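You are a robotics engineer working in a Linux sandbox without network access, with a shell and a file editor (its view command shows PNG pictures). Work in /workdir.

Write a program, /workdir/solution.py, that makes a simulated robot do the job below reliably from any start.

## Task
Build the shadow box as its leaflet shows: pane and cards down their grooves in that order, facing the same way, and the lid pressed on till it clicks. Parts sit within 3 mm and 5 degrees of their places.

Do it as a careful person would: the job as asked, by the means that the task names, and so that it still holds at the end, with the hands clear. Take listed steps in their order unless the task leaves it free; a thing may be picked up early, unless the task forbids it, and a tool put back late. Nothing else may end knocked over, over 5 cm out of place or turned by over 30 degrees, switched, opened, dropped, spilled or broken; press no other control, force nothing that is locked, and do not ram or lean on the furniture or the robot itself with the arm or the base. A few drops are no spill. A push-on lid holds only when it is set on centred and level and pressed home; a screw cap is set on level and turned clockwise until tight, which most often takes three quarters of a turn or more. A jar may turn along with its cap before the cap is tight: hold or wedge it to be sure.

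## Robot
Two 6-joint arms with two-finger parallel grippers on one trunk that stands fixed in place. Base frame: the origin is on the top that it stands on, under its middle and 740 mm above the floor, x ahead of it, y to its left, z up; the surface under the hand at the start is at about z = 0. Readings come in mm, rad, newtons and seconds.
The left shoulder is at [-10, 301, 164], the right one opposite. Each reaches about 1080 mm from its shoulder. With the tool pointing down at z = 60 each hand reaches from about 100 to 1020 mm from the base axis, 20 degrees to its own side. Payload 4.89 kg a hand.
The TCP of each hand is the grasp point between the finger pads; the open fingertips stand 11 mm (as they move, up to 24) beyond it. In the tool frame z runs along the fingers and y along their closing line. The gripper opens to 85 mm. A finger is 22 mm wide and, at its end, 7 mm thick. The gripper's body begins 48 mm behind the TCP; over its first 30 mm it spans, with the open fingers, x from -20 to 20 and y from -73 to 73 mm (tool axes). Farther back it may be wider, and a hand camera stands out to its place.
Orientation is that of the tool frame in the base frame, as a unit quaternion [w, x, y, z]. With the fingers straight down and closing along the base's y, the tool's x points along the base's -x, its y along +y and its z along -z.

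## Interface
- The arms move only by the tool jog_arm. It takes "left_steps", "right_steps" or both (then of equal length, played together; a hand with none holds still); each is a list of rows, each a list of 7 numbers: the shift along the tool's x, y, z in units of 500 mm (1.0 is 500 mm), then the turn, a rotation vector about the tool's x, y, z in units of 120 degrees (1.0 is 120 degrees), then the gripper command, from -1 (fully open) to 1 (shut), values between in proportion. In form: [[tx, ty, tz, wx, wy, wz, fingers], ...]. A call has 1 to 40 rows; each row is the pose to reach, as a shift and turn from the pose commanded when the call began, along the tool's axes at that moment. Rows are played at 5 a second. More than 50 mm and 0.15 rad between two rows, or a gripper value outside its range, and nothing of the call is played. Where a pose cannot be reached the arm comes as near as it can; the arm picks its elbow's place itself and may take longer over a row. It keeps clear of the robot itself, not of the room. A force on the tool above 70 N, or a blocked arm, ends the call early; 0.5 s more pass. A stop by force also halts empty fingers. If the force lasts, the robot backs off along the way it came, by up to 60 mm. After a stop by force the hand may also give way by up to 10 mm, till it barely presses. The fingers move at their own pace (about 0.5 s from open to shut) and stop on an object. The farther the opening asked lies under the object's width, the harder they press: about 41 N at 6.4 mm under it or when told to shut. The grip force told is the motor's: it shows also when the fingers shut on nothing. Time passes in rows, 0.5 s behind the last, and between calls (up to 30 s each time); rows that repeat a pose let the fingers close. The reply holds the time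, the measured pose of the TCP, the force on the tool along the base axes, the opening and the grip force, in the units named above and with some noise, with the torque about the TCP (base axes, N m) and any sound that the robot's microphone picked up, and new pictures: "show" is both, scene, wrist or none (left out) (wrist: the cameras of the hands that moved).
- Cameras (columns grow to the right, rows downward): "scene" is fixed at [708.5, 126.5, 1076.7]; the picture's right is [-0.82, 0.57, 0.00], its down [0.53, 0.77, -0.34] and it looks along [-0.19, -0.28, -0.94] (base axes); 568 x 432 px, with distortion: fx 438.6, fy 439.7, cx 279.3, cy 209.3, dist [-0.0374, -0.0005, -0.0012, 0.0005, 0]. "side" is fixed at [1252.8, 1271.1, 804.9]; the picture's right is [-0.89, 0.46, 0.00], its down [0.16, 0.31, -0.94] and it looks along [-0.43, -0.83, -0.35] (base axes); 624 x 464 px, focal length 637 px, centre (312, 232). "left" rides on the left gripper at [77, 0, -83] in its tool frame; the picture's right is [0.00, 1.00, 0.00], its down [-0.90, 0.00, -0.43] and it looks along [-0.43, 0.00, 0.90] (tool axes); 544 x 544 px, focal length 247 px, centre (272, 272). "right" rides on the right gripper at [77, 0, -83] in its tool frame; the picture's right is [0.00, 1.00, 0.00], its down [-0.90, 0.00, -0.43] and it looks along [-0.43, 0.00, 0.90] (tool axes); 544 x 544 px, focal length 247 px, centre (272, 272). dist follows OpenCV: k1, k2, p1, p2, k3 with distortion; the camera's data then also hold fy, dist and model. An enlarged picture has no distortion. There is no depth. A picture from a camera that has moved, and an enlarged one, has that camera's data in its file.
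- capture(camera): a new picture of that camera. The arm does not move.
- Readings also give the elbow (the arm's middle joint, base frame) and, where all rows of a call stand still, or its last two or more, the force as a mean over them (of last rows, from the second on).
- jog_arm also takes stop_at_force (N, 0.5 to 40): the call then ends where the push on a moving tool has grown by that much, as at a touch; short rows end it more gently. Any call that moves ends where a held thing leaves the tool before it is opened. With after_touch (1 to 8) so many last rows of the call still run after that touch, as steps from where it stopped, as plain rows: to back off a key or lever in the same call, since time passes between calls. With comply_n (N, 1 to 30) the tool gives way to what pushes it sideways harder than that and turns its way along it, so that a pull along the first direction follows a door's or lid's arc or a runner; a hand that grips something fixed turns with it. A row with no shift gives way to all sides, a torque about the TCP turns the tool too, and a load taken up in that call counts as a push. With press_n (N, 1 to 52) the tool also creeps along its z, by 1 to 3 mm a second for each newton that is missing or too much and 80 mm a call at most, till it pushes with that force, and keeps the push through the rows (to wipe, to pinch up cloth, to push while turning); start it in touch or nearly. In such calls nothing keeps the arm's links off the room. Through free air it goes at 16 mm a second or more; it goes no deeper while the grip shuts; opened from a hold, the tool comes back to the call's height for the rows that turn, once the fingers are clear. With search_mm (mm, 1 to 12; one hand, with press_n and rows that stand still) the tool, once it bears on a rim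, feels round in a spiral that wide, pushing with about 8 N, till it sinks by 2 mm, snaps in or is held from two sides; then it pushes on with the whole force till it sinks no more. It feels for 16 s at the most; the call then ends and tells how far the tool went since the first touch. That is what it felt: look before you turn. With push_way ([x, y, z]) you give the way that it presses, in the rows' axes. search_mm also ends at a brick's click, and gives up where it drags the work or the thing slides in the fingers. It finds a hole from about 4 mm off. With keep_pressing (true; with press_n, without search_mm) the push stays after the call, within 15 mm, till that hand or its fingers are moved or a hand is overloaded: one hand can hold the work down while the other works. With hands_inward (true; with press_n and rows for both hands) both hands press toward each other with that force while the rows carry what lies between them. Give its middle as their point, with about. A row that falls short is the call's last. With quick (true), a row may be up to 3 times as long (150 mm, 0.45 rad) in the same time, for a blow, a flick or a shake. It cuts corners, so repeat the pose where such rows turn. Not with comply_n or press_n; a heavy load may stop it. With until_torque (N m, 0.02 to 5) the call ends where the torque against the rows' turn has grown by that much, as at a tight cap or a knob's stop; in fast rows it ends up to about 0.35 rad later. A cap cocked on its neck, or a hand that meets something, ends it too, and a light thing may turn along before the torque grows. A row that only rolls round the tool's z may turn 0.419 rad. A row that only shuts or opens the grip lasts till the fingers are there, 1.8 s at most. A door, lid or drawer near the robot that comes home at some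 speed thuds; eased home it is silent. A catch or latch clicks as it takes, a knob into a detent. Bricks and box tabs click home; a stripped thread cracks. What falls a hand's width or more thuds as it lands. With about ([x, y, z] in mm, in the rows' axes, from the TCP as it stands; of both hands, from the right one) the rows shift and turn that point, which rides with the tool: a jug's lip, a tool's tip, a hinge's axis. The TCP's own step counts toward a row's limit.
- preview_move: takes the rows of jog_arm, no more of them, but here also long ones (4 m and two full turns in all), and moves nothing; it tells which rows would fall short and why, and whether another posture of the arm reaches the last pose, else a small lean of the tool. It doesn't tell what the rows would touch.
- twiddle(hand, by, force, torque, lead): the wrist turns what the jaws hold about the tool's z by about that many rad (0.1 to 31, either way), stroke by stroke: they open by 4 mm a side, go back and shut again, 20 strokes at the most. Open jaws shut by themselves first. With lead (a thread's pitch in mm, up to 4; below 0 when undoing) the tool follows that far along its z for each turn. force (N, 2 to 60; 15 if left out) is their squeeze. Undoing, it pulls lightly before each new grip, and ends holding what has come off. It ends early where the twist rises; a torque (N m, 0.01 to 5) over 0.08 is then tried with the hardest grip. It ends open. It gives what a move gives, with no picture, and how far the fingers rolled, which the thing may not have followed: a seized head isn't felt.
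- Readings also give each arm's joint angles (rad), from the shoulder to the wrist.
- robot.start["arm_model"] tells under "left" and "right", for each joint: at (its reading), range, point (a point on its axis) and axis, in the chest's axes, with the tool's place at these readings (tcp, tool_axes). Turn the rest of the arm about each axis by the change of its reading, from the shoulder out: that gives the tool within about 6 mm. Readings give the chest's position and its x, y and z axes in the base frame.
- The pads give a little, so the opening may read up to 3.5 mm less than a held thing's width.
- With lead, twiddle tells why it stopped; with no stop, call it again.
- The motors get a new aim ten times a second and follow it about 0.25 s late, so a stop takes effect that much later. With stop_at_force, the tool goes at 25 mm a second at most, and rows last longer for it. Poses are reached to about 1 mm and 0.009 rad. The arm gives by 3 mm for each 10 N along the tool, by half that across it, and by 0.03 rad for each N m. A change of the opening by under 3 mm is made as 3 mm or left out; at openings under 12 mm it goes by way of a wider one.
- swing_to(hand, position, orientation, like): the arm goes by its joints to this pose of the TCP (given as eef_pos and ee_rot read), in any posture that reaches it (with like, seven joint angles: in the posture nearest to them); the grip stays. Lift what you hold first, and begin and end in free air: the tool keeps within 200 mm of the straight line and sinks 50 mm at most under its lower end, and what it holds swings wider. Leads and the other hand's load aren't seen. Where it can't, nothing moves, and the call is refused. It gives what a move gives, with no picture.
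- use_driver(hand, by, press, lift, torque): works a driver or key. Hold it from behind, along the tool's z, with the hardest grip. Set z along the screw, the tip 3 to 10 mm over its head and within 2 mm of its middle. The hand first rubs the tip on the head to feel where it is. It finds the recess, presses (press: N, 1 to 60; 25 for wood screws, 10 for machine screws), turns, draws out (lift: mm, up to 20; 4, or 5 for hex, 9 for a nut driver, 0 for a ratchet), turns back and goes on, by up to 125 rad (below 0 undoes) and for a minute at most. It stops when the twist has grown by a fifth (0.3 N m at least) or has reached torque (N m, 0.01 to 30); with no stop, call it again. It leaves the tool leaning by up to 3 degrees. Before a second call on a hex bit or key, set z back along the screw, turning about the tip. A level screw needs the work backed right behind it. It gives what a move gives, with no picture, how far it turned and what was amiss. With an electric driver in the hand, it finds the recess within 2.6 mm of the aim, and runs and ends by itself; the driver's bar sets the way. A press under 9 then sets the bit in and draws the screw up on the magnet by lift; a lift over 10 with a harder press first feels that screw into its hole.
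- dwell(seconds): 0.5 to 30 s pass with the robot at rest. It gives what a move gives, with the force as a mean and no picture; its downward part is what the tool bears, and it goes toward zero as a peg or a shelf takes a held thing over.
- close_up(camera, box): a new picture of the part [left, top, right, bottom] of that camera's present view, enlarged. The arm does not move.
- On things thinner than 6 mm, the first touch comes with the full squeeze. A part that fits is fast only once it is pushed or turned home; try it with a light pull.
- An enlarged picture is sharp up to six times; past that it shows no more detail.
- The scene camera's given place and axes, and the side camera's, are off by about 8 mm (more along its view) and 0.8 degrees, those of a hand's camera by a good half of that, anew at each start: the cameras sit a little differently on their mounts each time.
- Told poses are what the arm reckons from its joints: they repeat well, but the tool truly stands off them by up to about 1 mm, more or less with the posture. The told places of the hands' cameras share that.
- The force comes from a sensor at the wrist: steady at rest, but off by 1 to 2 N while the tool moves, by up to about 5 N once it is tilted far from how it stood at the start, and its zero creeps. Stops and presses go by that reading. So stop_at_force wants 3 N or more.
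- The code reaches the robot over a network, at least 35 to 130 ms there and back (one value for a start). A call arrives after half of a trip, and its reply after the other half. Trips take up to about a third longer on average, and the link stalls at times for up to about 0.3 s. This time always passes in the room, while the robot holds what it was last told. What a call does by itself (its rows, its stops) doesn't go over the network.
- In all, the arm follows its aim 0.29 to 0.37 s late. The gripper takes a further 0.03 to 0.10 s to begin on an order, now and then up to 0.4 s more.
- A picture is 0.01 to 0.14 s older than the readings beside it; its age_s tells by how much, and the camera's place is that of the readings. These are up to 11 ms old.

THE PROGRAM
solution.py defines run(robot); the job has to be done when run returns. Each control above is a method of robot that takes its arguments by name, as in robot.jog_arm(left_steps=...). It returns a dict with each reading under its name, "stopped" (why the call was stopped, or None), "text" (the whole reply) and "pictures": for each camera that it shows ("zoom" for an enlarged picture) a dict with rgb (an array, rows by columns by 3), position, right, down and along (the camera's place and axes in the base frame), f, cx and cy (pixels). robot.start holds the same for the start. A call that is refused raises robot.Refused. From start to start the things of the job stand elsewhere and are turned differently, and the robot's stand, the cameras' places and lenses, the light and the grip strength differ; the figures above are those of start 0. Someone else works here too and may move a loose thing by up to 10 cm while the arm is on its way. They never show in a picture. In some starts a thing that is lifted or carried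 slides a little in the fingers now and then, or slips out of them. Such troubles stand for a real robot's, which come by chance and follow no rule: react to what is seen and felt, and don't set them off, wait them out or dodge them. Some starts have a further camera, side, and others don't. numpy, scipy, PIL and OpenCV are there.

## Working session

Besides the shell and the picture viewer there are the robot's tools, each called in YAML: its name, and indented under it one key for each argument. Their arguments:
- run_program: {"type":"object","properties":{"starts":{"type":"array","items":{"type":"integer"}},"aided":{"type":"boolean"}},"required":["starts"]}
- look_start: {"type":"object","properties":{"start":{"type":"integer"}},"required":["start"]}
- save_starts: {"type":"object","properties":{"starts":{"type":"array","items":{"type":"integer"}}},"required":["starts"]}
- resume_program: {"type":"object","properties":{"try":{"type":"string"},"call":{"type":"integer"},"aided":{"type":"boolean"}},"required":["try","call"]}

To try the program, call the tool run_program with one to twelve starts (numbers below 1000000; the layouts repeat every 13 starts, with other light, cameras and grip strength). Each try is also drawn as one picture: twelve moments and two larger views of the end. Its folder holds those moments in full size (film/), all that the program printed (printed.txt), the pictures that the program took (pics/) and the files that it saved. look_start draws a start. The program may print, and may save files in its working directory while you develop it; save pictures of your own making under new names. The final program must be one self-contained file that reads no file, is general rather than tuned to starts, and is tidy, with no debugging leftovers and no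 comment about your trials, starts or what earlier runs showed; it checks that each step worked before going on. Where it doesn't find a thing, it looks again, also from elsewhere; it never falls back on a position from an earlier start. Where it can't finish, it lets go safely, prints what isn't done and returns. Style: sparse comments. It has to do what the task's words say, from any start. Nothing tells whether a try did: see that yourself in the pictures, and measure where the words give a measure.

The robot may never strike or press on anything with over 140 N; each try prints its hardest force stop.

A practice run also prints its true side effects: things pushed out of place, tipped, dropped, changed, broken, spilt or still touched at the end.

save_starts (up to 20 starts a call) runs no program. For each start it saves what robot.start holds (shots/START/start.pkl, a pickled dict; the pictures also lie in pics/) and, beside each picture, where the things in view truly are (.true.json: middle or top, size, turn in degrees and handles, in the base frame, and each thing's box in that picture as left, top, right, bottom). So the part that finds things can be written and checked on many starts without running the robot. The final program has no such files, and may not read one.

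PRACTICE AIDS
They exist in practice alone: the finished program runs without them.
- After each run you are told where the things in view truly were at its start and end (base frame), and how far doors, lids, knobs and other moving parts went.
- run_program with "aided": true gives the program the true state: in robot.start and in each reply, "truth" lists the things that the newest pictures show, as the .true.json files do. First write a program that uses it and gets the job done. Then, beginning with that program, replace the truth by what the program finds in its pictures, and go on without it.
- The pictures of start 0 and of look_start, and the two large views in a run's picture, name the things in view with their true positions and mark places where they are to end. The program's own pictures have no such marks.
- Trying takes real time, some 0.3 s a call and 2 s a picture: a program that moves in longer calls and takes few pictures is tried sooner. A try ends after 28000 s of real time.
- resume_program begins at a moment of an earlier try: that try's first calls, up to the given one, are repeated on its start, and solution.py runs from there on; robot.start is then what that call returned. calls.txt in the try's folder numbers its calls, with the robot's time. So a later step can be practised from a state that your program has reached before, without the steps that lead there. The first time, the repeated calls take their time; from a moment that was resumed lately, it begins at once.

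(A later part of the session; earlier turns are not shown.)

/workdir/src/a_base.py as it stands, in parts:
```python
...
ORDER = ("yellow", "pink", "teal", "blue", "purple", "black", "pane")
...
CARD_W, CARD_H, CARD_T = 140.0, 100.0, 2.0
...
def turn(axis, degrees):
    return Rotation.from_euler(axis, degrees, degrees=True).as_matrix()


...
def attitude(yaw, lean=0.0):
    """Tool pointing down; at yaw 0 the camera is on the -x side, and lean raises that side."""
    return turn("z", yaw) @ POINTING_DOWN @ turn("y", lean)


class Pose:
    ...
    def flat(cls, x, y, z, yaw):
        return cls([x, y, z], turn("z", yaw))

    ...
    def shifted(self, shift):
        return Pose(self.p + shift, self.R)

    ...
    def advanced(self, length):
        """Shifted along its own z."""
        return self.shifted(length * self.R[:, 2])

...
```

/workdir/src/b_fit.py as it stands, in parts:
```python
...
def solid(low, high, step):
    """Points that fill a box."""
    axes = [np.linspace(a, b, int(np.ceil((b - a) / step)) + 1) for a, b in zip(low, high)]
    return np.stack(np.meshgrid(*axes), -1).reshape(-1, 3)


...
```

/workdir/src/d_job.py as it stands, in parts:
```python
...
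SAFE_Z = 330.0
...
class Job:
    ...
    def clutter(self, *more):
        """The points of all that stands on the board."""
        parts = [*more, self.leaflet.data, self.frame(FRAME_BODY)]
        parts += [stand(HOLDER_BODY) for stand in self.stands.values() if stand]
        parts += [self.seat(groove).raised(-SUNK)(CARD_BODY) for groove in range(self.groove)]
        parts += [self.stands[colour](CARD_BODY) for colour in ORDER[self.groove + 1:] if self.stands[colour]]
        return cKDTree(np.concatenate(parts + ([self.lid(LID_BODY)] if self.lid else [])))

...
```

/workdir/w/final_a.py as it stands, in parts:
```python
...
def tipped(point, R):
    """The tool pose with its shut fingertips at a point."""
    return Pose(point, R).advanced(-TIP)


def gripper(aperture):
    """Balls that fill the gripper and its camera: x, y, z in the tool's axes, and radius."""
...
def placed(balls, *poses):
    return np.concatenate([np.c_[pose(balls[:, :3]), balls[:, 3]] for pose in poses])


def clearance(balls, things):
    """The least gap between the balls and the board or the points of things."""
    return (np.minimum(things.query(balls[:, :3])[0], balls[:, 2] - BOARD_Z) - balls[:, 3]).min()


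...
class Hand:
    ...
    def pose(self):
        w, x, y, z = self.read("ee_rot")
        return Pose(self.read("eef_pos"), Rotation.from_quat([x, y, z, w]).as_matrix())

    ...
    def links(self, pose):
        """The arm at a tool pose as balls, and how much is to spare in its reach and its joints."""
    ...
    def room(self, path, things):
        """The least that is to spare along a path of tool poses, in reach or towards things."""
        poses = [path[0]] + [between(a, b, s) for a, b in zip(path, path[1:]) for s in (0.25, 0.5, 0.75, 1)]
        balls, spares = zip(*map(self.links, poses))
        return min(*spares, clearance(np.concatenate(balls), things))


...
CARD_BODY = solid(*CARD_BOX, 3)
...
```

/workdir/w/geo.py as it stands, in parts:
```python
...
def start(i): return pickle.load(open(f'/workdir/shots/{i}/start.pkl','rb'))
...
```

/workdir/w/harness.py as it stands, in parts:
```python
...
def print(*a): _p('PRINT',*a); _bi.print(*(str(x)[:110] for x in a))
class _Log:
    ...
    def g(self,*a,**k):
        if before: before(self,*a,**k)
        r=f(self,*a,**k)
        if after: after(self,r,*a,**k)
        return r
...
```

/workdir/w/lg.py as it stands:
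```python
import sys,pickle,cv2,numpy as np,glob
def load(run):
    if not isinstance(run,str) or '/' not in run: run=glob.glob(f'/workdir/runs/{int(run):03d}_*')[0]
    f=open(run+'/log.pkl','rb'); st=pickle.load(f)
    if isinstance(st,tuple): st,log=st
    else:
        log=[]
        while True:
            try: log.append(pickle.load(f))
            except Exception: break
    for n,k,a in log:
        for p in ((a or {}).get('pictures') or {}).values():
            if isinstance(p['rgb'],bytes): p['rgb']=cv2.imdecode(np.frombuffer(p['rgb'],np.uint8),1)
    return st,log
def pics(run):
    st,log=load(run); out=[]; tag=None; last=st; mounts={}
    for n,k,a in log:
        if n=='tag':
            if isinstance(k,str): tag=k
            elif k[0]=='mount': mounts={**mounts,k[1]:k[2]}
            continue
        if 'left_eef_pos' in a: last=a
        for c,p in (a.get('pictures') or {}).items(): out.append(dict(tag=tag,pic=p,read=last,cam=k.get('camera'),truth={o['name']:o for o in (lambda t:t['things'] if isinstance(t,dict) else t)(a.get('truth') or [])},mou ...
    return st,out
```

```bash
cd /workdir && cat > w/t51.py <<'E'
import sys; sys.path.insert(0,'w')
from dev import *
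def states(run):
    st,log=load('runs/'+run)
    class R: start=st
    for n,k,r in log:
        if n=='tag' and not isinstance(k,str) and k[0]=='state':
            s=k[1]; j=Job(R); j.frame=Pose(*s['frame']); j.lid=s['lid'] and Pose(*s['lid']); j.stands={c:v and Pose(*v) for c,v in s['stands'].items()}
            j.groove=s['groove']; j.leaflet=cKDTree(s['leaflet']); j.hand=j.hands[0]
            yield j,Pose(*s['card'])
if __name__=='__main__':
  for j,card in states(sys.argv[1]):
    things=j.clutter(card(CARD_BODY)); balls=gripper(26); rows=[]
    for side, yaw, slant, miss in product((-1, 1), (-90, 90), range(45, 136, 15), range(-45, 46, 9)):
        R = turn("x", -side * slant) @ attitude(yaw)
        askew = R @ turn("x", miss)
        tilt = np.degrees(np.arccos(np.clip(-card.R[2] @ askew[:, 2], -1, 1)))
        for down, depth in product((0, 7, 16, 32, 50, 68, 84, 93, 100) if tilt < 88 else (), (24, 17, 13, 10)):
            edge = np.array([0, side * CARD_W / 2, -down])
            tip = edge + depth * R[:, 2]
            if 6 < -tip[2] < CARD_H - 6:
                grasp = card @ tipped(edge + askew @ [0, np.clip(0.3 * miss, -9, 9), depth], askew)
                near = grasp.shifted(-7 * card.R @ R[:, 2]); path=[near.advanced(-50), near.advanced(-20), near, grasp]
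                gap=clearance(placed(balls,*path),things)
                if gap>-1:
                    high = Pose([*path[0].p[:2], SAFE_Z], path[0].R)
                    rows.append((round(tilt),side,yaw,slant,miss,down,depth,round(gap,1),[round(h.room([high,path[0],path[-1]],things)) for h in j.hands]))
    rows.sort()
    print(len(rows))
    for r in rows[:400]:
        if max(r[-1])>0 and r[-2]>1.5: print(r)
E
python3 w/t51.py 019_start201 | head -120
```

```text
698
```

```bash
cd /workdir && sed -i 's/if max(r\[-1\])>0 and r\[-2\]>1.5: print(r)/if r[-2]>0.3: print(r)/' w/t51.py && python3 w/t51.py 019_start201 | awk 'NR%4==1' | head -90
```

```text
698
(38, -1, -90, 60, -45, 50, 17, np.float64(0.5), [-161, -16])
(38, -1, 90, 60, 45, 32, 10, np.float64(0.7), [-169, -16])
(38, -1, 90, 60, 45, 68, 10, np.float64(0.8), [-160, -16])
(43, -1, -90, 45, -27, 32, 13, np.float64(0.7), [-232, -13])
(43, -1, -90, 45, -27, 50, 13, np.float64(0.6), [-225, -14])
(43, -1, -90, 45, -27, 68, 13, np.float64(0.5), [-219, -15])
(43, -1, -90, 45, -27, 84, 13, np.float64(0.5), [-213, -15])
(43, -1, 90, 45, 27, 32, 24, np.float64(0.7), [-225, -13])
(43, -1, 90, 45, 27, 50, 24, np.float64(0.7), [-218, -13])
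(43, -1, 90, 45, 27, 68, 24, np.float64(0.8), [-212, -14])
(44, -1, -90, 60, -36, 32, 13, np.float64(0.8), [-210, -16])
(44, -1, -90, 60, -36, 50, 13, np.float64(0.7), [-205, -16])
(44, -1, -90, 60, -36, 68, 13, np.float64(0.7), [-200, -16])
(44, -1, -90, 60, -36, 84, 13, np.float64(0.9), [-195, -16])
(44, -1, 90, 60, 36, 32, 17, np.float64(0.8), [-207, -16])
(44, -1, 90, 60, 36, 50, 17, np.float64(0.8), [-202, -16])
(44, -1, 90, 60, 36, 68, 17, np.float64(0.7), [-197, -16])
(44, -1, 90, 60, 36, 84, 17, np.float64(0.6), [-193, -16])
(46, -1, -90, 75, -45, 50, 10, np.float64(2.2), [-166, -15])
(46, -1, -90, 75, -45, 68, 13, np.float64(2.0), [-160, -15])
(46, -1, -90, 75, -45, 84, 17, np.float64(2.5), [-155, -14])
(46, -1, 90, 75, 45, 50, 10, np.float64(2.2), [-166, -15])
(46, -1, 90, 75, 45, 68, 13, np.float64(2.0), [-160, -15])
(46, -1, 90, 75, 45, 84, 17, np.float64(2.5), [-155, -14])
(51, -1, -90, 45, -18, 32, 24, np.float64(2.1), [-257, -13])
(51, -1, -90, 45, -18, 50, 24, np.float64(4.2), [-250, -13])
(51, -1, -90, 45, -18, 68, 24, np.float64(3.3), [-243, -14])
(51, -1, -90, 60, -27, 32, 17, np.float64(2.1), [-245, -16])
(51, -1, -90, 60, -27, 50, 17, np.float64(2.1), [-240, -16])
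(51, -1, -90, 60, -27, 68, 17, np.float64(2.0), [-234, -16])
(51, -1, -90, 60, -27, 84, 17, np.float64(2.0), [-229, -16])
(51, -1, 90, 45, 18, 32, 24, np.float64(2.1), [-257, -13])
(51, -1, 90, 45, 18, 50, 24, np.float64(4.2), [-250, -13])
(51, -1, 90, 45, 18, 68, 24, np.float64(4.2), [-243, -14])
(51, -1, 90, 60, 27, 32, 13, np.float64(2.2), [-248, -16])
(51, -1, 90, 60, 27, 50, 13, np.float64(2.2), [-242, -16])
(51, -1, 90, 60, 27, 68, 13, np.float64(2.2), [-237, -16])
(51, -1, 90, 60, 27, 84, 13, np.float64(2.4), [-232, -16])
(53, -1, -90, 75, -36, 32, 17, np.float64(2.6), [-209, -15])
(53, -1, -90, 75, -36, 50, 17, np.float64(2.6), [-204, -15])
(53, -1, -90, 75, -36, 68, 17, np.float64(2.6), [-200, -14])
(53, -1, -90, 75, -36, 84, 17, np.float64(2.7), [-197, -12])
(53, -1, 90, 75, 36, 32, 24, np.float64(2.3), [-204, -16])
(53, -1, 90, 75, 36, 50, 24, np.float64(2.3), [-200, -15])
(53, -1, 90, 75, 36, 68, 24, np.float64(2.3), [-196, -14])
(54, -1, -90, 90, -45, 32, 10, np.float64(3.3), [-158, -13])
(54, -1, -90, 90, -45, 50, 13, np.float64(3.8), [-153, -23])
(54, -1, -90, 90, -45, 68, 17, np.float64(3.4), [-147, -40])
(54, -1, -90, 90, -45, 93, 10, np.float64(2.3), [-147, -62])
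(54, -1, 90, 90, 45, 32, 17, np.float64(3.4), [-154, -14])
(54, -1, 90, 90, 45, 68, 10, np.float64(3.3), [-151, -39])
(54, -1, 90, 90, 45, 84, 13, np.float64(3.8), [-147, -54])
(58, -1, -90, 60, -18, 32, 10, np.float64(5.3), [-284, -16])
(58, -1, -90, 60, -18, 50, 10, np.float64(5.4), [-278, -16])
(58, -1, -90, 60, -18, 68, 10, np.float64(5.3), [-272, -16])
(58, -1, -90, 60, -18, 84, 10, np.float64(4.8), [-267, -16])
(58, -1, 90, 60, 18, 32, 13, np.float64(5.5), [-282, -16])
(58, -1, 90, 60, 18, 50, 13, np.float64(5.5), [-276, -16])
(58, -1, 90, 60, 18, 68, 13, np.float64(5.5), [-270, -16])
(58, -1, 90, 60, 18, 84, 13, np.float64(3.3), [-265, -16])
(59, -1, -90, 45, -9, 32, 17, np.float64(4.2), [-289, -12])
(59, -1, -90, 45, -9, 50, 24, np.float64(4.7), [-276, -13])
(59, -1, -90, 45, -9, 68, 24, np.float64(4.4), [-269, -13])
(59, -1, -90, 75, -27, 32, 13, np.float64(3.1), [-251, -14])
(59, -1, -90, 75, -27, 50, 13, np.float64(3.1), [-246, -13])
(59, -1, -90, 75, -27, 68, 13, np.float64(3.2), [-241, -12])
(59, -1, -90, 75, -27, 84, 13, np.float64(3.2), [-237, -10])
(59, -1, 90, 45, 9, 32, 17, np.float64(4.2), [-289, -12])
(59, -1, 90, 45, 9, 50, 24, np.float64(4.7), [-276, -13])
(59, -1, 90, 45, 9, 68, 24, np.float64(4.4), [-269, -13])
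(59, -1, 90, 75, 27, 32, 13, np.float64(3.1), [-251, -14])
(59, -1, 90, 75, 27, 50, 13, np.float64(3.1), [-246, -13])
(59, -1, 90, 75, 27, 68, 13, np.float64(3.2), [-241, -12])
(59, -1, 90, 75, 27, 84, 13, np.float64(3.2), [-237, -10])
(61, -1, -90, 90, -36, 32, 17, np.float64(3.3), [-197, -11])
(61, -1, -90, 90, -36, 50, 17, np.float64(3.3), [-193, -8])
(61, -1, -90, 90, -36, 68, 17, np.float64(3.3), [-190, -8])
(61, -1, -90, 90, -36, 84, 17, np.float64(3.3), [-187, -21])
(61, -1, -90, 105, -45, 32, 10, np.float64(2.2), [-132, -60])
(61, -1, -90, 105, -45, 50, 13, np.float64(2.0), [-128, -76])
(61, -1, -90, 105, -45, 68, 17, np.float64(2.5), [-124, -92])
(61, -1, -90, 105, -45, 93, 10, np.float64(1.4), [-125, -115])
(61, -1, 90, 90, 36, 32, 24, np.float64(3.6), [-192, -12])
(61, -1, 90, 90, 36, 50, 24, np.float64(3.6), [-189, -10])
(61, -1, 90, 90, 36, 68, 24, np.float64(3.6), [-185, -9])
```

```bash
cd /workdir && cat > w/t52.py <<'E'
from t51 import *
def why(h,pose,things,j):
    b,sp=h.links(pose); d,i=things.query(b[:,:3]); g=np.minimum(d,b[:,2]-9)-b[:,3]
    per=g.reshape(7,12).min(1); k=g.argmin()
    return per.round(), round(sp), things.data[i[k]].round(), b[k].round()
for j,card in states(sys.argv[1]):
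    things=j.clutter(card(CARD_BODY)); balls=gripper(26)
    L=j.leaflet.data; print('leaflet',L.min(0),L.max(0), L[L[:,2]>250][[0,-1]])
    for side,yaw,slant,miss,down,depth in [(-1,90,45,27,50,24),(-1,90,60,18,50,17),(-1,90,75,27,50,17),(-1,90,90,45,50,17),(-1,90,90,27,50,17),(-1,90,75,9,50,17),(-1,90,90,9,68,17),(-1,90,105,45,50,17)]:
        R = turn("x", -side * slant) @ attitude(yaw); askew = R @ turn("x", miss)
        edge = np.array([0, side * CARD_W / 2, -down]); grasp = card @ tipped(edge + askew @ [0, np.clip(0.3 * miss, -9, 9), depth], askew)
        near = grasp.shifted(-7 * card.R @ R[:, 2]); path=[near.advanced(-50), near.advanced(-20), near, grasp]
        high = Pose([*path[0].p[:2], SAFE_Z], path[0].R)
        print(slant,miss,'tilt',round(grasp.tilt),grasp.R[:,2],'gap',round(clearance(placed(balls,*path),things),1))
        for q in (high,path[0],grasp): print('    ',*why(j.hands[1],q,things,j))
E
cd w && sed -i "s#sys.path.insert(0,'w')#sys.path.insert(0,'/workdir/w')#" t51.py && cd .. && PYTHONPATH=$PYTHONPATH:w python3 w/t52.py 019_start201
```

```text
leaflet [ 113.13 -227.9     3.  ] [284.46 199.24 262.81] [[ 118.12 -220.47  254.15]
 [ 134.66  199.24  262.81]]
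45 27 tilt 43 [-0.27  0.63 -0.73] gap 0.7
     [-13.  22. 271. 343. 438. 398. 279.] 189 [ 158. -223.  185.] [ 129. -256.  164.   62.]
     [-13.  27. 281. 277. 229. 207.  84.] 189 [ 158. -223.  185.] [ 129. -256.  164.   62.]
     [ -9.  25. 279. 236. 182. 152.  34.] 176 [ 158. -223.  185.] [ 119. -252.  164.   62.]
60 18 tilt 58 [-0.22  0.82 -0.52] gap 5.3
     [-15.  31. 276. 346. 435. 387. 273.] 166 [ 168. -223.  168.] [ 151. -267.  164.   62.]
     [-15.  35. 300. 239. 239. 163.  95.] 166 [ 168. -223.  168.] [ 151. -267.  164.   62.]
     [-16.  31. 294. 208. 193. 135.  57.] 156 [ 163. -223.  176.] [ 139. -260.  164.   62.]
75 27 tilt 59 [ 0.06  0.86 -0.51] gap 3.5
     [ -4.  30. 260. 325. 427. 394. 279.] 136 [ 173. -223.  159.] [ 171. -281.  164.   62.]
     [ -4.  42. 294. 229. 229. 159.  93.] 125 [ 173. -223.  159.] [ 171. -281.  164.   62.]
     [-14.  35. 292. 195. 195. 133.  66.] 97 [ 168. -223.  168.] [ 155. -269.  164.   62.]
90 45 tilt 54 [ 0.39  0.7  -0.59] gap 3.4
     [  7.   6. 225. 268. 318. 318. 290.] 112 [ 113. -220.  263.] [  95. -263.  294.   50.]
     [  7.  42. 264. 215. 212. 183. 106.] -8 [ 173. -223.  159.] [ 183. -291.  164.   62.]
     [-12.  36. 286. 164. 164. 153.  76.] -23 [ 168. -223.  168.] [ 159. -272.  164.   62.]
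90 27 tilt 68 [ 0.25  0.89 -0.38] gap 4.2
     [ 13.  33. 249. 304. 396. 371. 277.] 105 [ 178. -224.  150.] [ 188. -296.  164.   62.]
     [ 13.  52. 303. 198. 198. 121.  70.] 72 [ 178. -224.  150.] [ 188. -296.  164.   62.]
     [ -6.  41. 301. 169. 169. 102.  51.] 49 [ 168. -223.  168.] [ 169. -279.  164.   62.]
75 9 tilt 74 [-0.12  0.95 -0.27] gap 1.9
     [ -7.  39. 285. 350. 424. 346. 262.] 143 [ 168. -223.  168.] [ 167. -278.  164.   62.]
     [ -7.  40. 328. 179. 179.  86.  49.] 143 [ 168. -223.  168.] [ 167. -278.  164.   62.]
     [-14.  36. 316. 163. 163.  72.  34.] 124 [ 168. -223.  168.] [ 154. -268.  164.   62.]
90 9 tilt 82 [ 0.09  0.99 -0.13] gap -24.0
     [ 11.  50. 278. 338. 409. 311. 260.] 122 [ 173. -223.  159.] [ 187. -295.  164.   62.]
     [ 11.  51. 351. 131. 131.  33.  13.] 122 [ 173. -223.  159.] [ 187. -295.  164.   62.]
     [ -5.  41. 335. 123. 123.  26.   7.] 93 [ 173. -223.  159.] [ 171. -280.  164.   62.]
105 45 tilt 61 [ 0.55  0.68 -0.49] gap 2.6
     [ 26. -11. 190. 233. 280. 280. 289.] 82 [ 113. -220.  263.] [ 103. -253.  280.   50.]
     [ 26.  54. 262. 187. 177. 152.  88.] -67 [ 178. -224.  150.] [ 198. -308.  164.   62.]
     [ -6.  41. 314. 126. 126. 126.  65.] -72 [ 168. -223.  168.] [ 169. -279.  164.   62.]
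```

View /workdir/runs/016_start201/film.png

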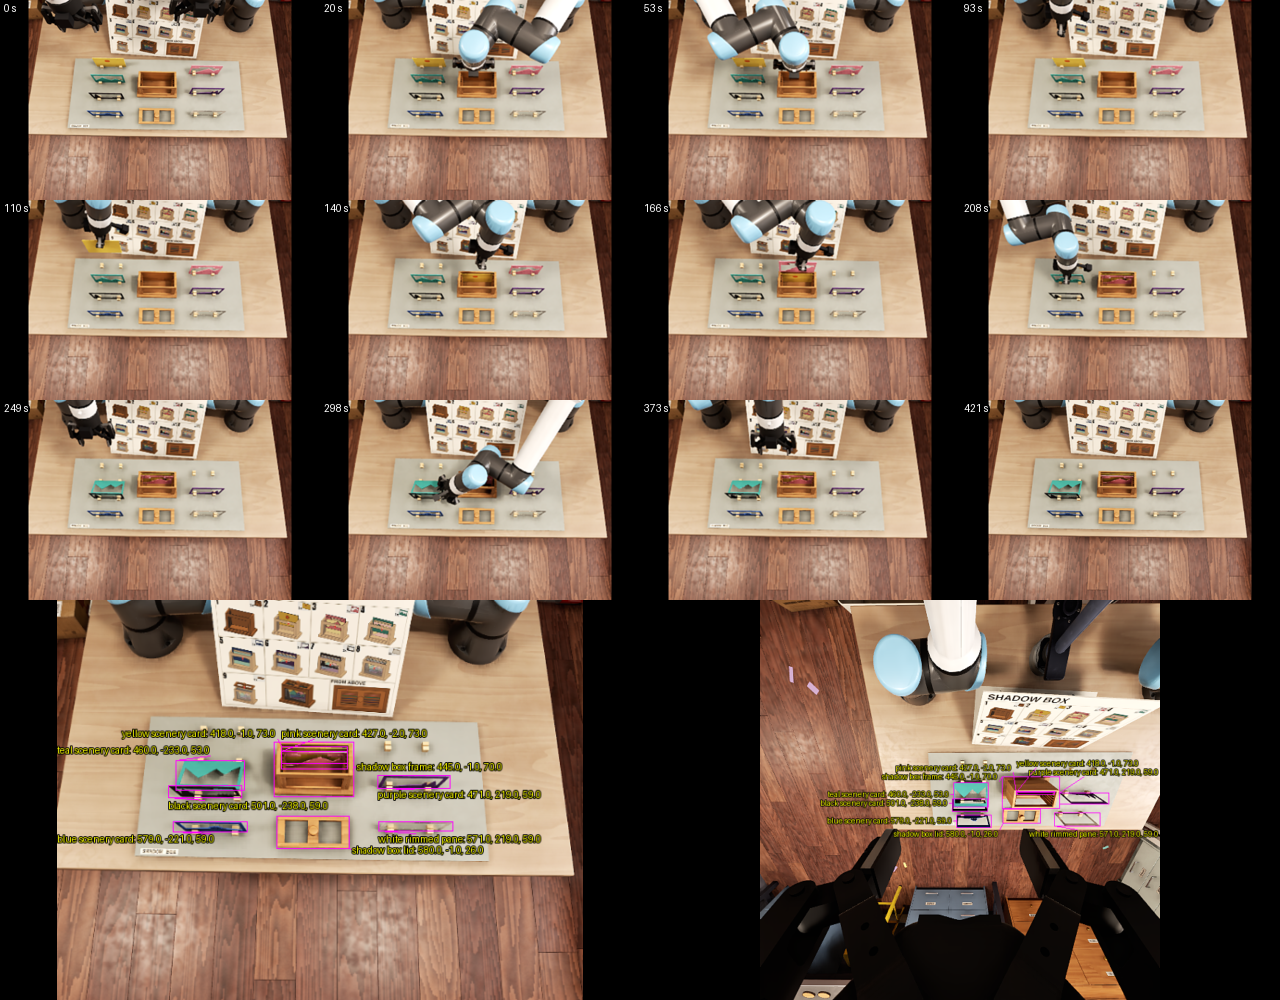

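```bash
cd /workdir && cat > w/t53.py <<'E'
from dev import *
import pickle,glob
for f in sorted(glob.glob('shots/*/start.pkl'),key=lambda s:int(s.split('/')[1]))[:30]:
    st=pickle.load(open(f,'rb')); m=st['arm_model']
    print(f, np.add(m['right']['point'][0],st['chest position']), np.add(m['left']['point'][0],st['chest position']), st['chest position'], st['chest axes'][0])
st,log=load('runs/019_start201'); m=st['arm_model']; print(st['chest position'],m['right']['point'],m['right']['axis'],st.keys())
E
PYTHONPATH=$PYTHONPATH:w python3 w/t53.py
```

```text
shots/0/start.pkl [  60. -420.  164.] [ 60. 420. 164.] [-0.0, 0.0, 164.0] [1.0, -0.0004, 0.0]
shots/1/start.pkl [  59.9 -420.1  164.1] [ 59.9 419.9 164.1] [-0.1, -0.1, 164.1] [1.0, -0.0004, 0.0]
shots/2/start.pkl [  60.  -420.1  163.8] [ 60.  419.9 163.8] [-0.0, -0.1, 163.8] [1.0, 0.0, 0.0]
shots/3/start.pkl [  59.9 -420.   164. ] [ 59.9 420.  164. ] [-0.1, 0.0, 164.0] [1.0, -0.0004, 0.0]
shots/4/start.pkl [  60.1 -419.9  163.9] [ 60.1 420.1 163.9] [0.1, 0.1, 163.9] [1.0, 0.0, 0.0]
shots/5/start.pkl [  60.  -420.2  163.9] [ 60.  419.8 163.9] [0.0, -0.2, 163.9] [1.0, -0.0004, 0.0]
shots/6/start.pkl [  59.9 -420.   164. ] [ 59.9 420.  164. ] [-0.1, -0.0, 164.0] [1.0, -0.0004, 0.0]
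shots/7/start.pkl [  60.  -419.9  163.8] [ 60.  420.1 163.8] [0.0, 0.1, 163.8] [1.0, 0.0, 0.0]
shots/8/start.pkl [  60.1 -419.7  164. ] [ 60.1 420.3 164. ] [0.1, 0.3, 164.0] [1.0, -0.0004, 0.0]
shots/9/start.pkl [  59.9 -420.   163.9] [ 59.9 420.  163.9] [-0.1, -0.0, 163.9] [1.0, 0.0, 0.0]
shots/10/start.pkl [  59.9 -420.   164. ] [ 59.9 420.  164. ] [-0.1, 0.0, 164.0] [1.0, -0.0004, 0.0]
shots/11/start.pkl [  60.  -420.   163.9] [ 60.  420.  163.9] [-0.0, -0.0, 163.9] [1.0, -0.0004, 0.0]
shots/12/start.pkl [  60.  -420.   163.8] [ 60.  420.  163.8] [0.0, -0.0, 163.8] [1.0, 0.0, 0.0]
[0.2, 0.1, 164.1] [[60.0, -420.0, 0.0], [37.9, -283.8, 0.0], [37.9, -283.8, 0.0], [-25.8, -426.8, 416.3], [338.3, -367.8, 549.0], [318.0, -242.5, 549.0], [416.7, -226.4, 449.0]] [[0.0, 0.0, 1.0], [-0.1598, 0.9871, 0.0], [0.0, 0.0, 0.0], [-0.1598, 0.9871, 0.0], [0.1598, -0.9871, 0.0], [-0.9871, -0.1598, -0.0005], [0.0004, 0.001, -1.0]] dict_keys(['stopped', 'text', 'time', 'left_eef_pos', 'left_ee_rot', 'left_wrist_force', 'left_wrist_torque', 'left_opening', 'left_finger_force', 'left_joint angles', 'left_elbow', 'right_eef_pos', 'right_ee_rot', 'right_wrist_force', 'right_wrist_torque', 'right_opening', 'right_finger_force', 'right_joint angles', 'right_elbow', "right joints allow a turn about the tool's z of", 'chest position', 'chest axes', 'truth', 'pictures', 'arm_model'])
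```

```bash
cd /workdir && grep -n "moved\|scoop\|shut\|stop" runs/018_start201/log.txt | cut -c1-200 | head -40; cat > w/t54.py <<'E'
from t51 import *
def why(h,pose,things):
    b,sp=h.links(pose); d,i=things.query(b[:,:3]); g=np.minimum(d,b[:,2]-9)-b[:,3]
    per=g.reshape(7,12).min(1); k=g.argmin()
    return per.round(), round(sp), things.data[i[k]].round(), b[k].round()
j,card=next(states('018_start201'))
st,log=load('runs/018_start201'); c=0
for n,k,r in log:
    if n=='tag': continue
    c+=1
    if 74<=c<=80 and n=='jog_arm':
        h=j.hands[1]; h.reply=r
        t=r['truth']; t=t['things'] if isinstance(t,dict) else t
        print(c,h.pose.p,r['right_joint angles'],*why(h,h.pose,j.leaflet),[ (o['centre'],o['yaw']) for o in t if 'leaflet' in o['name']], r['right_elbow'], h.links(h.pose)[0][23])
E
PYTHONPATH=$PYTHONPATH:w python3 w/t54.py
```

```text
71:   [moved] 39 black scenery card [501.0, -220.0, 60.0] [500.0, -220.0, 211.0] 90.0 1
72:   [moved] 39 teal scenery card [460.0, -220.0, 53.0] [449.0, -220.0, 26.0] 90.0 90
73:   [moved] 40 black scenery card [500.0, -220.0, 211.0] [436.0, 0.0, 225.0] 90.0 1
75:   [moved] 42 black scenery card [436.0, 0.0, 225.0] [436.0, 0.0, 194.0] 90.0 1
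77:   [moved] 44 black scenery card [436.0, 0.0, 194.0] [436.0, -1.0, 166.0] 90.0 1
78:   [moved] 45 black scenery card [436.0, -1.0, 166.0] [436.0, -1.0, 110.0] 90.0 1
79:   [moved] 46 black scenery card [436.0, -1.0, 110.0] [436.0, -1.0, 73.0] 90.0 0
90:   [moved] 77 shadow box leaflet [182.0, -14.0, 133.0] [174.0, -15.0, 133.0] 86.0 0
91:   [moved] 78 shadow box leaflet [174.0, -15.0, 133.0] [166.0, -15.0, 133.0] 85.0 0
92:   [moved] 80 teal scenery card [449.0, -220.0, 26.0] [450.0, -223.0, 27.0] 89.0 91
93:  shut 80 right [ 395.8 -146.7   42.7] [0.5, -0.5, -0.7] F [-1.4  1.4  1.1] open 8.4
94:   [moved] 81 teal scenery card [450.0, -223.0, 27.0] [435.0, -209.0, 72.0] 79.0 120
95:   [moved] 82 teal scenery card [435.0, -209.0, 72.0] [435.0, -209.0, 260.0] 79.0 120
96:  82 scooped right off [-0.3 -2.9  0.6] tilt 120 tip [  0.   62.9 -92.9] tool z [0.5, -0.5, -0.71] grip 15.5 2.1
97:   [moved] 83 teal scenery card [435.0, -209.0, 260.0] [482.0, -1.0, 268.0] -91.0 74
99:  shut 91 left [482.4  42.1 283.7] [-0.01, -0.9, -0.44] F [ 0.2 -1.6  2.3] open 1.8
101:   [moved] 93 shadow box leaflet [166.0, -15.0, 133.0] [178.0, -15.0, 133.0] 88.0 0
102:   [moved] 95 teal scenery card [482.0, -1.0, 268.0] [434.0, 23.0, 239.0] 180.0 37
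103:   [moved] 96 teal scenery card [434.0, 23.0, 239.0] [436.0, 0.0, 225.0] 90.0 0
105:   [moved] 98 teal scenery card [436.0, 0.0, 225.0] [436.0, 0.0, 194.0] 90.0 0
107:   [moved] 99 teal scenery card [436.0, 0.0, 194.0] [436.0, 0.0, 173.0] 90.0 0
108:   [stop] 99 stopped in row 22 (left hand): the force on the tool changed by as much as was asked; the  [436.3, 3.5, 219.0] [0.2, -0.6, 1.6] [0.12, 0.02, -0.03]
109:   [moved] 100 teal scenery card [436.0, 0.0, 173.0] [436.0, -1.0, 225.0] 90.0 1
111:   [moved] 103 teal scenery card [436.0, 1.0, 225.0] [436.0, 1.0, 194.0] 90.0 0
113:   [moved] 104 teal scenery card [436.0, 1.0, 194.0] [436.0, 1.0, 173.0] 90.0 0
114:   [stop] 104 stopped in row 21 (left hand): the force on the tool changed by as much as was asked; the  [435.8, 4.7, 219.0] [0.3, -0.3, 1.4] [0.06, 0.02, -0.02]
115:   [moved] 105 teal scenery card [436.0, 1.0, 173.0] [435.0, 2.0, 224.0] 90.0 0
116:   [moved] 106 teal scenery card [435.0, 2.0, 224.0] [435.0, -2.0, 224.0] 90.0 0
118:   [moved] 108 teal scenery card [435.0, -2.0, 224.0] [436.0, -2.0, 193.0] 90.0 0
120:   [moved] 109 teal scenery card [436.0, -2.0, 193.0] [436.0, -2.0, 178.0] 90.0 0
121:   [stop] 109 stopped in row 17 (left hand): the force on the tool changed by as much as was asked; the  [435.8, 1.9, 224.1] [0.3, 0.1, 0.9] [0.09, 0.04, -0.02]
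122:   [moved] 110 teal scenery card [436.0, -2.0, 178.0] [436.0, -3.0, 225.0] 90.0 0
123:   [moved] 111 teal scenery card [436.0, -3.0, 225.0] [436.0, 3.0, 225.0] 90.0 0
125:   [moved] 113 teal scenery card [436.0, 3.0, 225.0] [436.0, 3.0, 194.0] 90.0 0
127:   [moved] 114 teal scenery card [436.0, 3.0, 194.0] [436.0, 3.0, 179.0] 90.0 0
128:   [stop] 114 stopped in row 16 (left hand): the force on the tool changed by as much as was asked; the  [436.2, 6.1, 225.1] [0.6, -0.9, 1.6] [0.11, 0.08, -0.01]
129:   [moved] 115 teal scenery card [436.0, 3.0, 179.0] [435.0, 4.0, 225.0] 90.0 1
130:   [moved] 116 teal scenery card [435.0, 4.0, 225.0] [435.0, -5.0, 225.0] 90.0 0
132:   [moved] 118 teal scenery card [435.0, -5.0, 224.0] [435.0, -5.0, 194.0] 90.0 0
134:   [moved] 119 teal scenery card [435.0, -5.0, 194.0] [435.0, -5.0, 180.0] 90.0 0
74 [ 412.2 -219.7  322.5] [0.202, -0.353, 0.0, 1.974, 1.796, 1.606, 0.202] [ 66.  80. 325. 298. 281. 281. 284.] 225 [ 133. -221.  228.] [  25. -245.  164.   62.] [([182.0, -14.0, 133.0], 87.0)] [-85.0, -443.0, 563.0] [-111.61 -314.1   562.8    50.  ]
76 [ 366.9 -116.5  330.2] [0.864, -0.093, 0.0, 1.862, 1.684, 2.351, 0.122] [ 93. 105. 335. 244. 213. 213. 195.] 138 [ 138. -222.  220.] [  31. -395.  164.   62.] [([182.0, -14.0, 133.0], 87.0)] [29.0, -446.1, 587.0] [ -70.6  -360.58  587.23   50.  ]
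77 [ 366.3 -116.    77.6] [0.866, 0.269, 0.0, 2.241, 2.428, 2.351, 0.117] [ 93. 105. 259.  95.   8.   8.  51.] 138 [140. -72. 228.] [181. -71. 257.  42.] [([174.0, -15.0, 133.0], 86.0)] [128.1, -329.0, 573.9] [  28.34 -244.35  573.78   50.  ]
78 [ 391.1 -141.3   42.6] [0.785, 0.361, 0.0, 2.3, 2.658, 2.354, 0.003] [ 93.  86. 240.  85.   3.   3.  56.] 135 [159. -93. 194.] [200. -91. 214.  42.] [([166.0, -15.0, 133.0], 85.0)] [161.1, -308.9, 562.0] [  68.78 -216.21  561.72   50.  ]
79 [ 395.9 -146.7   42.4] [0.768, 0.363, 0.0, 2.307, 2.686, 2.354, -0.021] [ 93.  84. 240.  86.   6.   6.  60.] 132 [164. -93. 185.] [203. -95. 212.  42.] [([166.0, -15.0, 133.0], 85.0)] [163.1, -310.0, 561.1] [  72.63 -215.96  561.5    50.  ]
80 [ 395.8 -146.7   42.7] [0.771, 0.365, 0.0, 2.307, 2.684, 2.361, -0.017] [ 93.  84. 239.  85.   5.   5.  59.] 132 [164. -93. 185.] [203. -94. 212.  42.] [([166.0, -15.0, 133.0], 85.0)] [164.0, -309.0, 560.9] [  72.63 -215.35  561.18   50.  ]
```

```bash
cd /workdir && cat > w/t54.py <<'E'
from t51 import *
def why(h,pose,things):
    b,sp=h.links(pose); d,i=things.query(b[:,:3]); g=np.minimum(d,b[:,2]-9)-b[:,3]
    per=g.reshape(7,12).min(1); k=g.argmin()
    return per.round(), round(sp), things.data[i[k]].round(), b[k].round()
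def true_leaf(o):
    c=np.array(o['centre']); yaw=o['yaw']-90
    P=Pose.flat(0,0,3,yaw)@Pose([0,0,0],turn('y',-30)); pts=P(solid([0,-210,0],[0,210,300],3)); mid=P([0,0,150]); return cKDTree(pts+[c[0]-mid[0],c[1]-mid[1],0])
j,card=next(states('018_start201'))
st,log=load('runs/018_start201'); c=0
L=j.leaflet.data; print((L.min(0)+L.max(0))/2)
for n,k,r in log:
    if n=='tag': continue
    c+=1
    t=r.get('truth') or []; t=t['things'] if isinstance(t,dict) else t
    for o in t:
        if 'leaflet' in o['name']: leaf=o
    if 74<=c<=95 and n=='jog_arm' and 'right_steps' in k:
        h=j.hands[1]; h.reply=r
        print(c,h.pose.p,r['right_joint angles'][:2],*why(h,h.pose,true_leaf(leaf)),leaf['centre'],leaf['yaw'])
print(leaf)
E
PYTHONPATH=$PYTHONPATH:w python3 w/t54.py; cat > w/t55.py <<'E'
from dev import *
import glob,json
for s in range(13):
    T={}
    for f in glob.glob(f'shots/{s}/pics/*.true.json'):
        t=json.load(open(f)); t=t['things'] if isinstance(t,dict) else t
        for o in t: T[o['name']]=o
    g=lambda k:[o for n,o in T.items() if k in n][0]
    print(s,'leaf',g('leaflet')['centre'][:2],g('leaflet')['yaw'],'frame',g('box frame')['centre'][:2],'cards',sorted((int(g(c)['centre'][1]),int(g(c)['centre'][0]),c[:2]) for c in ORDER))
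E
PYTHONPATH=$PYTHONPATH:w python3 w/t55.py
```

```text
[198.41 -14.47 132.9 ]
74 [ 412.2 -219.7  322.5] [0.202, -0.353] [ 52.  67. 315. 301. 290. 290. 298.] 225 [ 122. -221.  219.] [  25. -245.  164.   62.] [182.0, -14.0, 133.0] 87.0
76 [ 366.9 -116.5  330.2] [0.864, -0.093] [ 93. 105. 329. 250. 217. 217. 208.] 138 [ 125. -221.  213.] [  31. -395.  164.   62.] [182.0, -14.0, 133.0] 87.0
77 [ 366.3 -116.    77.6] [0.866, 0.269] [ 93.  90. 256. 118.  30.  30.  72.] 138 [119. -65. 221.] [181. -71. 257.  42.] [174.0, -15.0, 133.0] 86.0
78 [ 391.1 -141.3   42.6] [0.785, 0.361] [ 93.  58. 239. 118.  33.  33.  71.] 135 [134. -85. 177.] [200. -91. 214.  42.] [166.0, -15.0, 133.0] 85.0
79 [ 395.9 -146.7   42.4] [0.768, 0.363] [ 93.  55. 239. 119.  36.  36.  71.] 132 [135. -91. 174.] [203. -95. 212.  42.] [166.0, -15.0, 133.0] 85.0
80 [ 395.8 -146.7   42.7] [0.771, 0.365] [ 93.  55. 238. 118.  35.  35.  71.] 132 [137. -88. 172.] [203. -94. 212.  42.] [166.0, -15.0, 133.0] 85.0
81 [ 395.8 -147.1  141.9] [0.768, 0.115] [ 93.  87. 279. 165.  86.  86. 138.] 137 [ 93. -87. 247.] [203. -96. 312.  42.] [166.0, -15.0, 133.0] 85.0
82 [ 396.  -146.7  329.4] [0.768, -0.126] [ 93. 105. 322. 259. 223. 223. 246.] 137 [ 110. -221.  198.] [  34. -393.  164.   62.] [166.0, -15.0, 133.0] 85.0
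83 [480.5 -81.8 328.3] [-0.026, -0.115] [ -2.  19. 273. 302. 322. 322. 328.] 63 [ 113. -221.  193.] [  65. -242.  164.   62.] [166.0, -15.0, 133.0] 85.0
92 [480.5 -81.8 328.3] [-0.024, -0.117] [ -2.  19. 273. 302. 322. 322. 328.] 63 [ 113. -221.  193.] [  65. -242.  164.   62.] [166.0, -15.0, 133.0] 85.0
93 [ 480.4 -161.3  370.1] [-0.22, -0.19] [-10.  16. 271. 321. 370. 370. 370.] 74 [ 139. -224.  187.] [  99. -246.  164.   62.] [178.0, -15.0, 133.0] 88.0
94 [ 240.4 -270.6  639.6] [0.084, -0.337] [ 33.  49. 301. 366. 581. 581. 472.] 77 [ 126. -223.  211.] [  45. -243.  164.   62.] [178.0, -15.0, 133.0] 88.0
{'name': 'shadow box leaflet', 'centre': [178.0, -15.0, 133.0], 'size': [420.0, 193.0, 265.0], 'yaw': 88.0, 'tilt': 0, 'foot_top_z': [0.0, 265.0]}
0 leaf [174.0, -22.0] 88.0 frame [445.0, -50.0] cards [(-275, 351, 'ye'), (-275, 430, 'te'), (-274, 511, 'bl'), (-273, 590, 'bl'), (165, 375, 'pi'), (166, 477, 'pu'), (167, 576, 'pa')]
1 leaf [183.0, -120.0] 89.0 frame [445.0, -50.0] cards [(-270, 341, 'ye'), (-270, 420, 'te'), (-270, 501, 'bl'), (-270, 580, 'bl'), (170, 370, 'pi'), (170, 472, 'pu'), (170, 571, 'pa')]Traceback (most recent call last):
  File "/workdir/w/t55.py", line 9, in <module>
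    print(s,'leaf',g('leaflet')['centre'][:2],g('leaflet')['yaw'],'frame',g('box frame')['centre'][:2],'cards',sorted((int(g(c)['centre'][1]),int(g(c)['centre'][0]),c[:2]) for c in ORDER))
                   ~^^^^^^^^^^^
  File "/workdir/w/t55.py", line 8, in <lambda>
    g=lambda k:[o for n,o in T.items() if k in n][0]
               ~~~~~~~~~~~~~~~~~~~~~~~~~~~~~~~~~~^^^
IndexError: list index out of range
```

```bash
cd /workdir && sed -i 's/c\[0\]-mid\[0\]/c[0]+16-mid[0]/' w/t54.py && PYTHONPATH=$PYTHONPATH:w python3 w/t54.py; sed -i "s/g=lambda k:\[o for n,o in T.items() if k in n\]\[0\]/g=lambda k:([o for n,o in T.items() if k in n]+[dict(centre=[0,0,0],yaw=0)])[0]/" w/t55.py; PYTHONPATH=$PYTHONPATH:w python3 w/t55.py
```

```text
[198.41 -14.47 132.9 ]
74 [ 412.2 -219.7  322.5] [0.202, -0.353] [ 65.  80. 325. 298. 282. 282. 284.] 225 [ 133. -221.  226.] [  25. -245.  164.   62.] [182.0, -14.0, 133.0] 87.0
76 [ 366.9 -116.5  330.2] [0.864, -0.093] [ 93. 105. 335. 244. 213. 213. 196.] 138 [ 138. -221.  219.] [  31. -395.  164.   62.] [182.0, -14.0, 133.0] 87.0
77 [ 366.3 -116.    77.6] [0.866, 0.269] [ 93. 102. 258. 104.  16.  16.  58.] 138 [131. -68. 229.] [181. -71. 257.  42.] [174.0, -15.0, 133.0] 86.0
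78 [ 391.1 -141.3   42.6] [0.785, 0.361] [ 93.  69. 239. 104.  20.  20.  70.] 135 [147. -87. 182.] [200. -91. 214.  42.] [166.0, -15.0, 133.0] 85.0
79 [ 395.9 -146.7   42.4] [0.768, 0.363] [ 93.  67. 239. 105.  22.  22.  71.] 132 [148. -90. 180.] [203. -95. 212.  42.] [166.0, -15.0, 133.0] 85.0
80 [ 395.8 -146.7   42.7] [0.771, 0.365] [ 93.  67. 239. 105.  21.  21.  71.] 132 [148. -90. 180.] [203. -94. 212.  42.] [166.0, -15.0, 133.0] 85.0
81 [ 395.8 -147.1  141.9] [0.768, 0.115] [ 93.  99. 283. 152.  72.  72. 124.] 137 [105. -87. 255.] [203. -96. 312.  42.] [166.0, -15.0, 133.0] 85.0
82 [ 396.  -146.7  329.4] [0.768, -0.126] [ 93. 105. 328. 251. 216. 216. 234.] 137 [ 122. -221.  206.] [  34. -393.  164.   62.] [166.0, -15.0, 133.0] 85.0
83 [480.5 -81.8 328.3] [-0.026, -0.115] [ 11.  26. 276. 298. 308. 308. 328.] 63 [ 126. -221.  198.] [  65. -242.  164.   62.] [166.0, -15.0, 133.0] 85.0
92 [480.5 -81.8 328.3] [-0.024, -0.117] [ 11.  26. 276. 298. 308. 308. 328.] 63 [ 126. -221.  198.] [  65. -242.  164.   62.] [166.0, -15.0, 133.0] 85.0
93 [ 480.4 -161.3  370.1] [-0.22, -0.19] [  2.  23. 275. 320. 358. 358. 357.] 74 [ 152. -224.  193.] [  99. -246.  164.   62.] [178.0, -15.0, 133.0] 88.0
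94 [ 240.4 -270.6  639.6] [0.084, -0.337] [ 47.  61. 310. 373. 580. 580. 467.] 77 [ 139. -223.  216.] [  45. -243.  164.   62.] [178.0, -15.0, 133.0] 88.0
{'name': 'shadow box leaflet', 'centre': [178.0, -15.0, 133.0], 'size': [420.0, 193.0, 265.0], 'yaw': 88.0, 'tilt': 0, 'foot_top_z': [0.0, 265.0]}
0 leaf [174.0, -22.0] 88.0 frame [445.0, -50.0] cards [(-275, 351, 'ye'), (-275, 430, 'te'), (-274, 511, 'bl'), (-273, 590, 'bl'), (165, 375, 'pi'), (166, 477, 'pu'), (167, 576, 'pa')]
1 leaf [183.0, -120.0] 89.0 frame [445.0, -50.0] cards [(-270, 341, 'ye'), (-270, 420, 'te'), (-270, 501, 'bl'), (-270, 580, 'bl'), (170, 370, 'pi'), (170, 472, 'pu'), (170, 571, 'pa')]
2 leaf [0, 0] 0 frame [445.0, -100.0] cards [(-343, 502, 'bl'), (-343, 581, 'bl'), (-342, 342, 'ye'), (-342, 421, 'te'), (97, 574, 'pa'), (98, 373, 'pi'), (98, 474, 'pu')]
3 leaf [178.0, -7.0] 93.0 frame [445.0, 100.0] cards [(-120, 341, 'ye'), (-120, 420, 'te'), (-120, 501, 'bl'), (-120, 580, 'bl'), (320, 370, 'pi'), (320, 472, 'pu'), (320, 572, 'pa')]
4 leaf [0, 0] 0 frame [445.0, 50.0] cards [(-177, 586, 'bl'), (-176, 426, 'te'), (-176, 507, 'bl'), (-175, 347, 'ye'), (263, 579, 'pa'), (264, 378, 'pi'), (264, 479, 'pu')]
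5 leaf [0, 0] 0 frame [445.0, 100.0] cards [(-138, 350, 'ye'), (-137, 429, 'te'), (-137, 510, 'bl'), (-136, 589, 'bl'), (302, 375, 'pi'), (303, 476, 'pu'), (304, 576, 'pa')]
6 leaf [0, 0] 0 frame [445.0, 0.0] cards [(-220, 341, 'ye'), (-220, 420, 'te'), (-220, 501, 'bl'), (-220, 580, 'bl'), (220, 370, 'pi'), (220, 472, 'pu'), (220, 571, 'pa')]
7 leaf [0, 0] 0 frame [445.0, -50.0] cards [(-296, 342, 'ye'), (-296, 421, 'te'), (-296, 502, 'bl'), (-296, 581, 'bl'), (144, 372, 'pi'), (144, 473, 'pu'), (144, 573, 'pa')]
8 leaf [0, 0] 0 frame [445.0, 50.0] cards [(-153, 355, 'ye'), (-153, 434, 'te'), (-153, 515, 'bl'), (-153, 594, 'bl'), (287, 384, 'pi'), (287, 485, 'pu'), (287, 585, 'pa')]
9 leaf [0, 0] 0 frame [445.0, 0.0] cards [(-235, 350, 'ye'), (-235, 429, 'te'), (-234, 510, 'bl'), (-234, 589, 'bl'), (205, 376, 'pi'), (206, 477, 'pu'), (206, 577, 'pa')]
10 leaf [0, 0] 0 frame [445.0, 100.0] cards [(-112, 350, 'ye'), (-111, 429, 'te'), (-110, 510, 'bl'), (-109, 589, 'bl'), (329, 374, 'pi'), (330, 476, 'pu'), (331, 576, 'pa')]
11 leaf [189.0, -56.0] 90.0 frame [445.0, 50.0] cards [(-161, 584, 'bl'), (-160, 346, 'ye'), (-160, 424, 'te'), (-160, 506, 'bl'), (280, 376, 'pi'), (280, 478, 'pu'), (280, 577, 'pa')]
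12 leaf [175.0, -77.0] 90.0 frame [445.0, -100.0] cards [(-310, 585, 'bl'), (-309, 506, 'bl'), (-307, 425, 'te'), (-306, 346, 'ye'), (130, 582, 'pa'), (132, 483, 'pu'), (133, 381, 'pi')]
```

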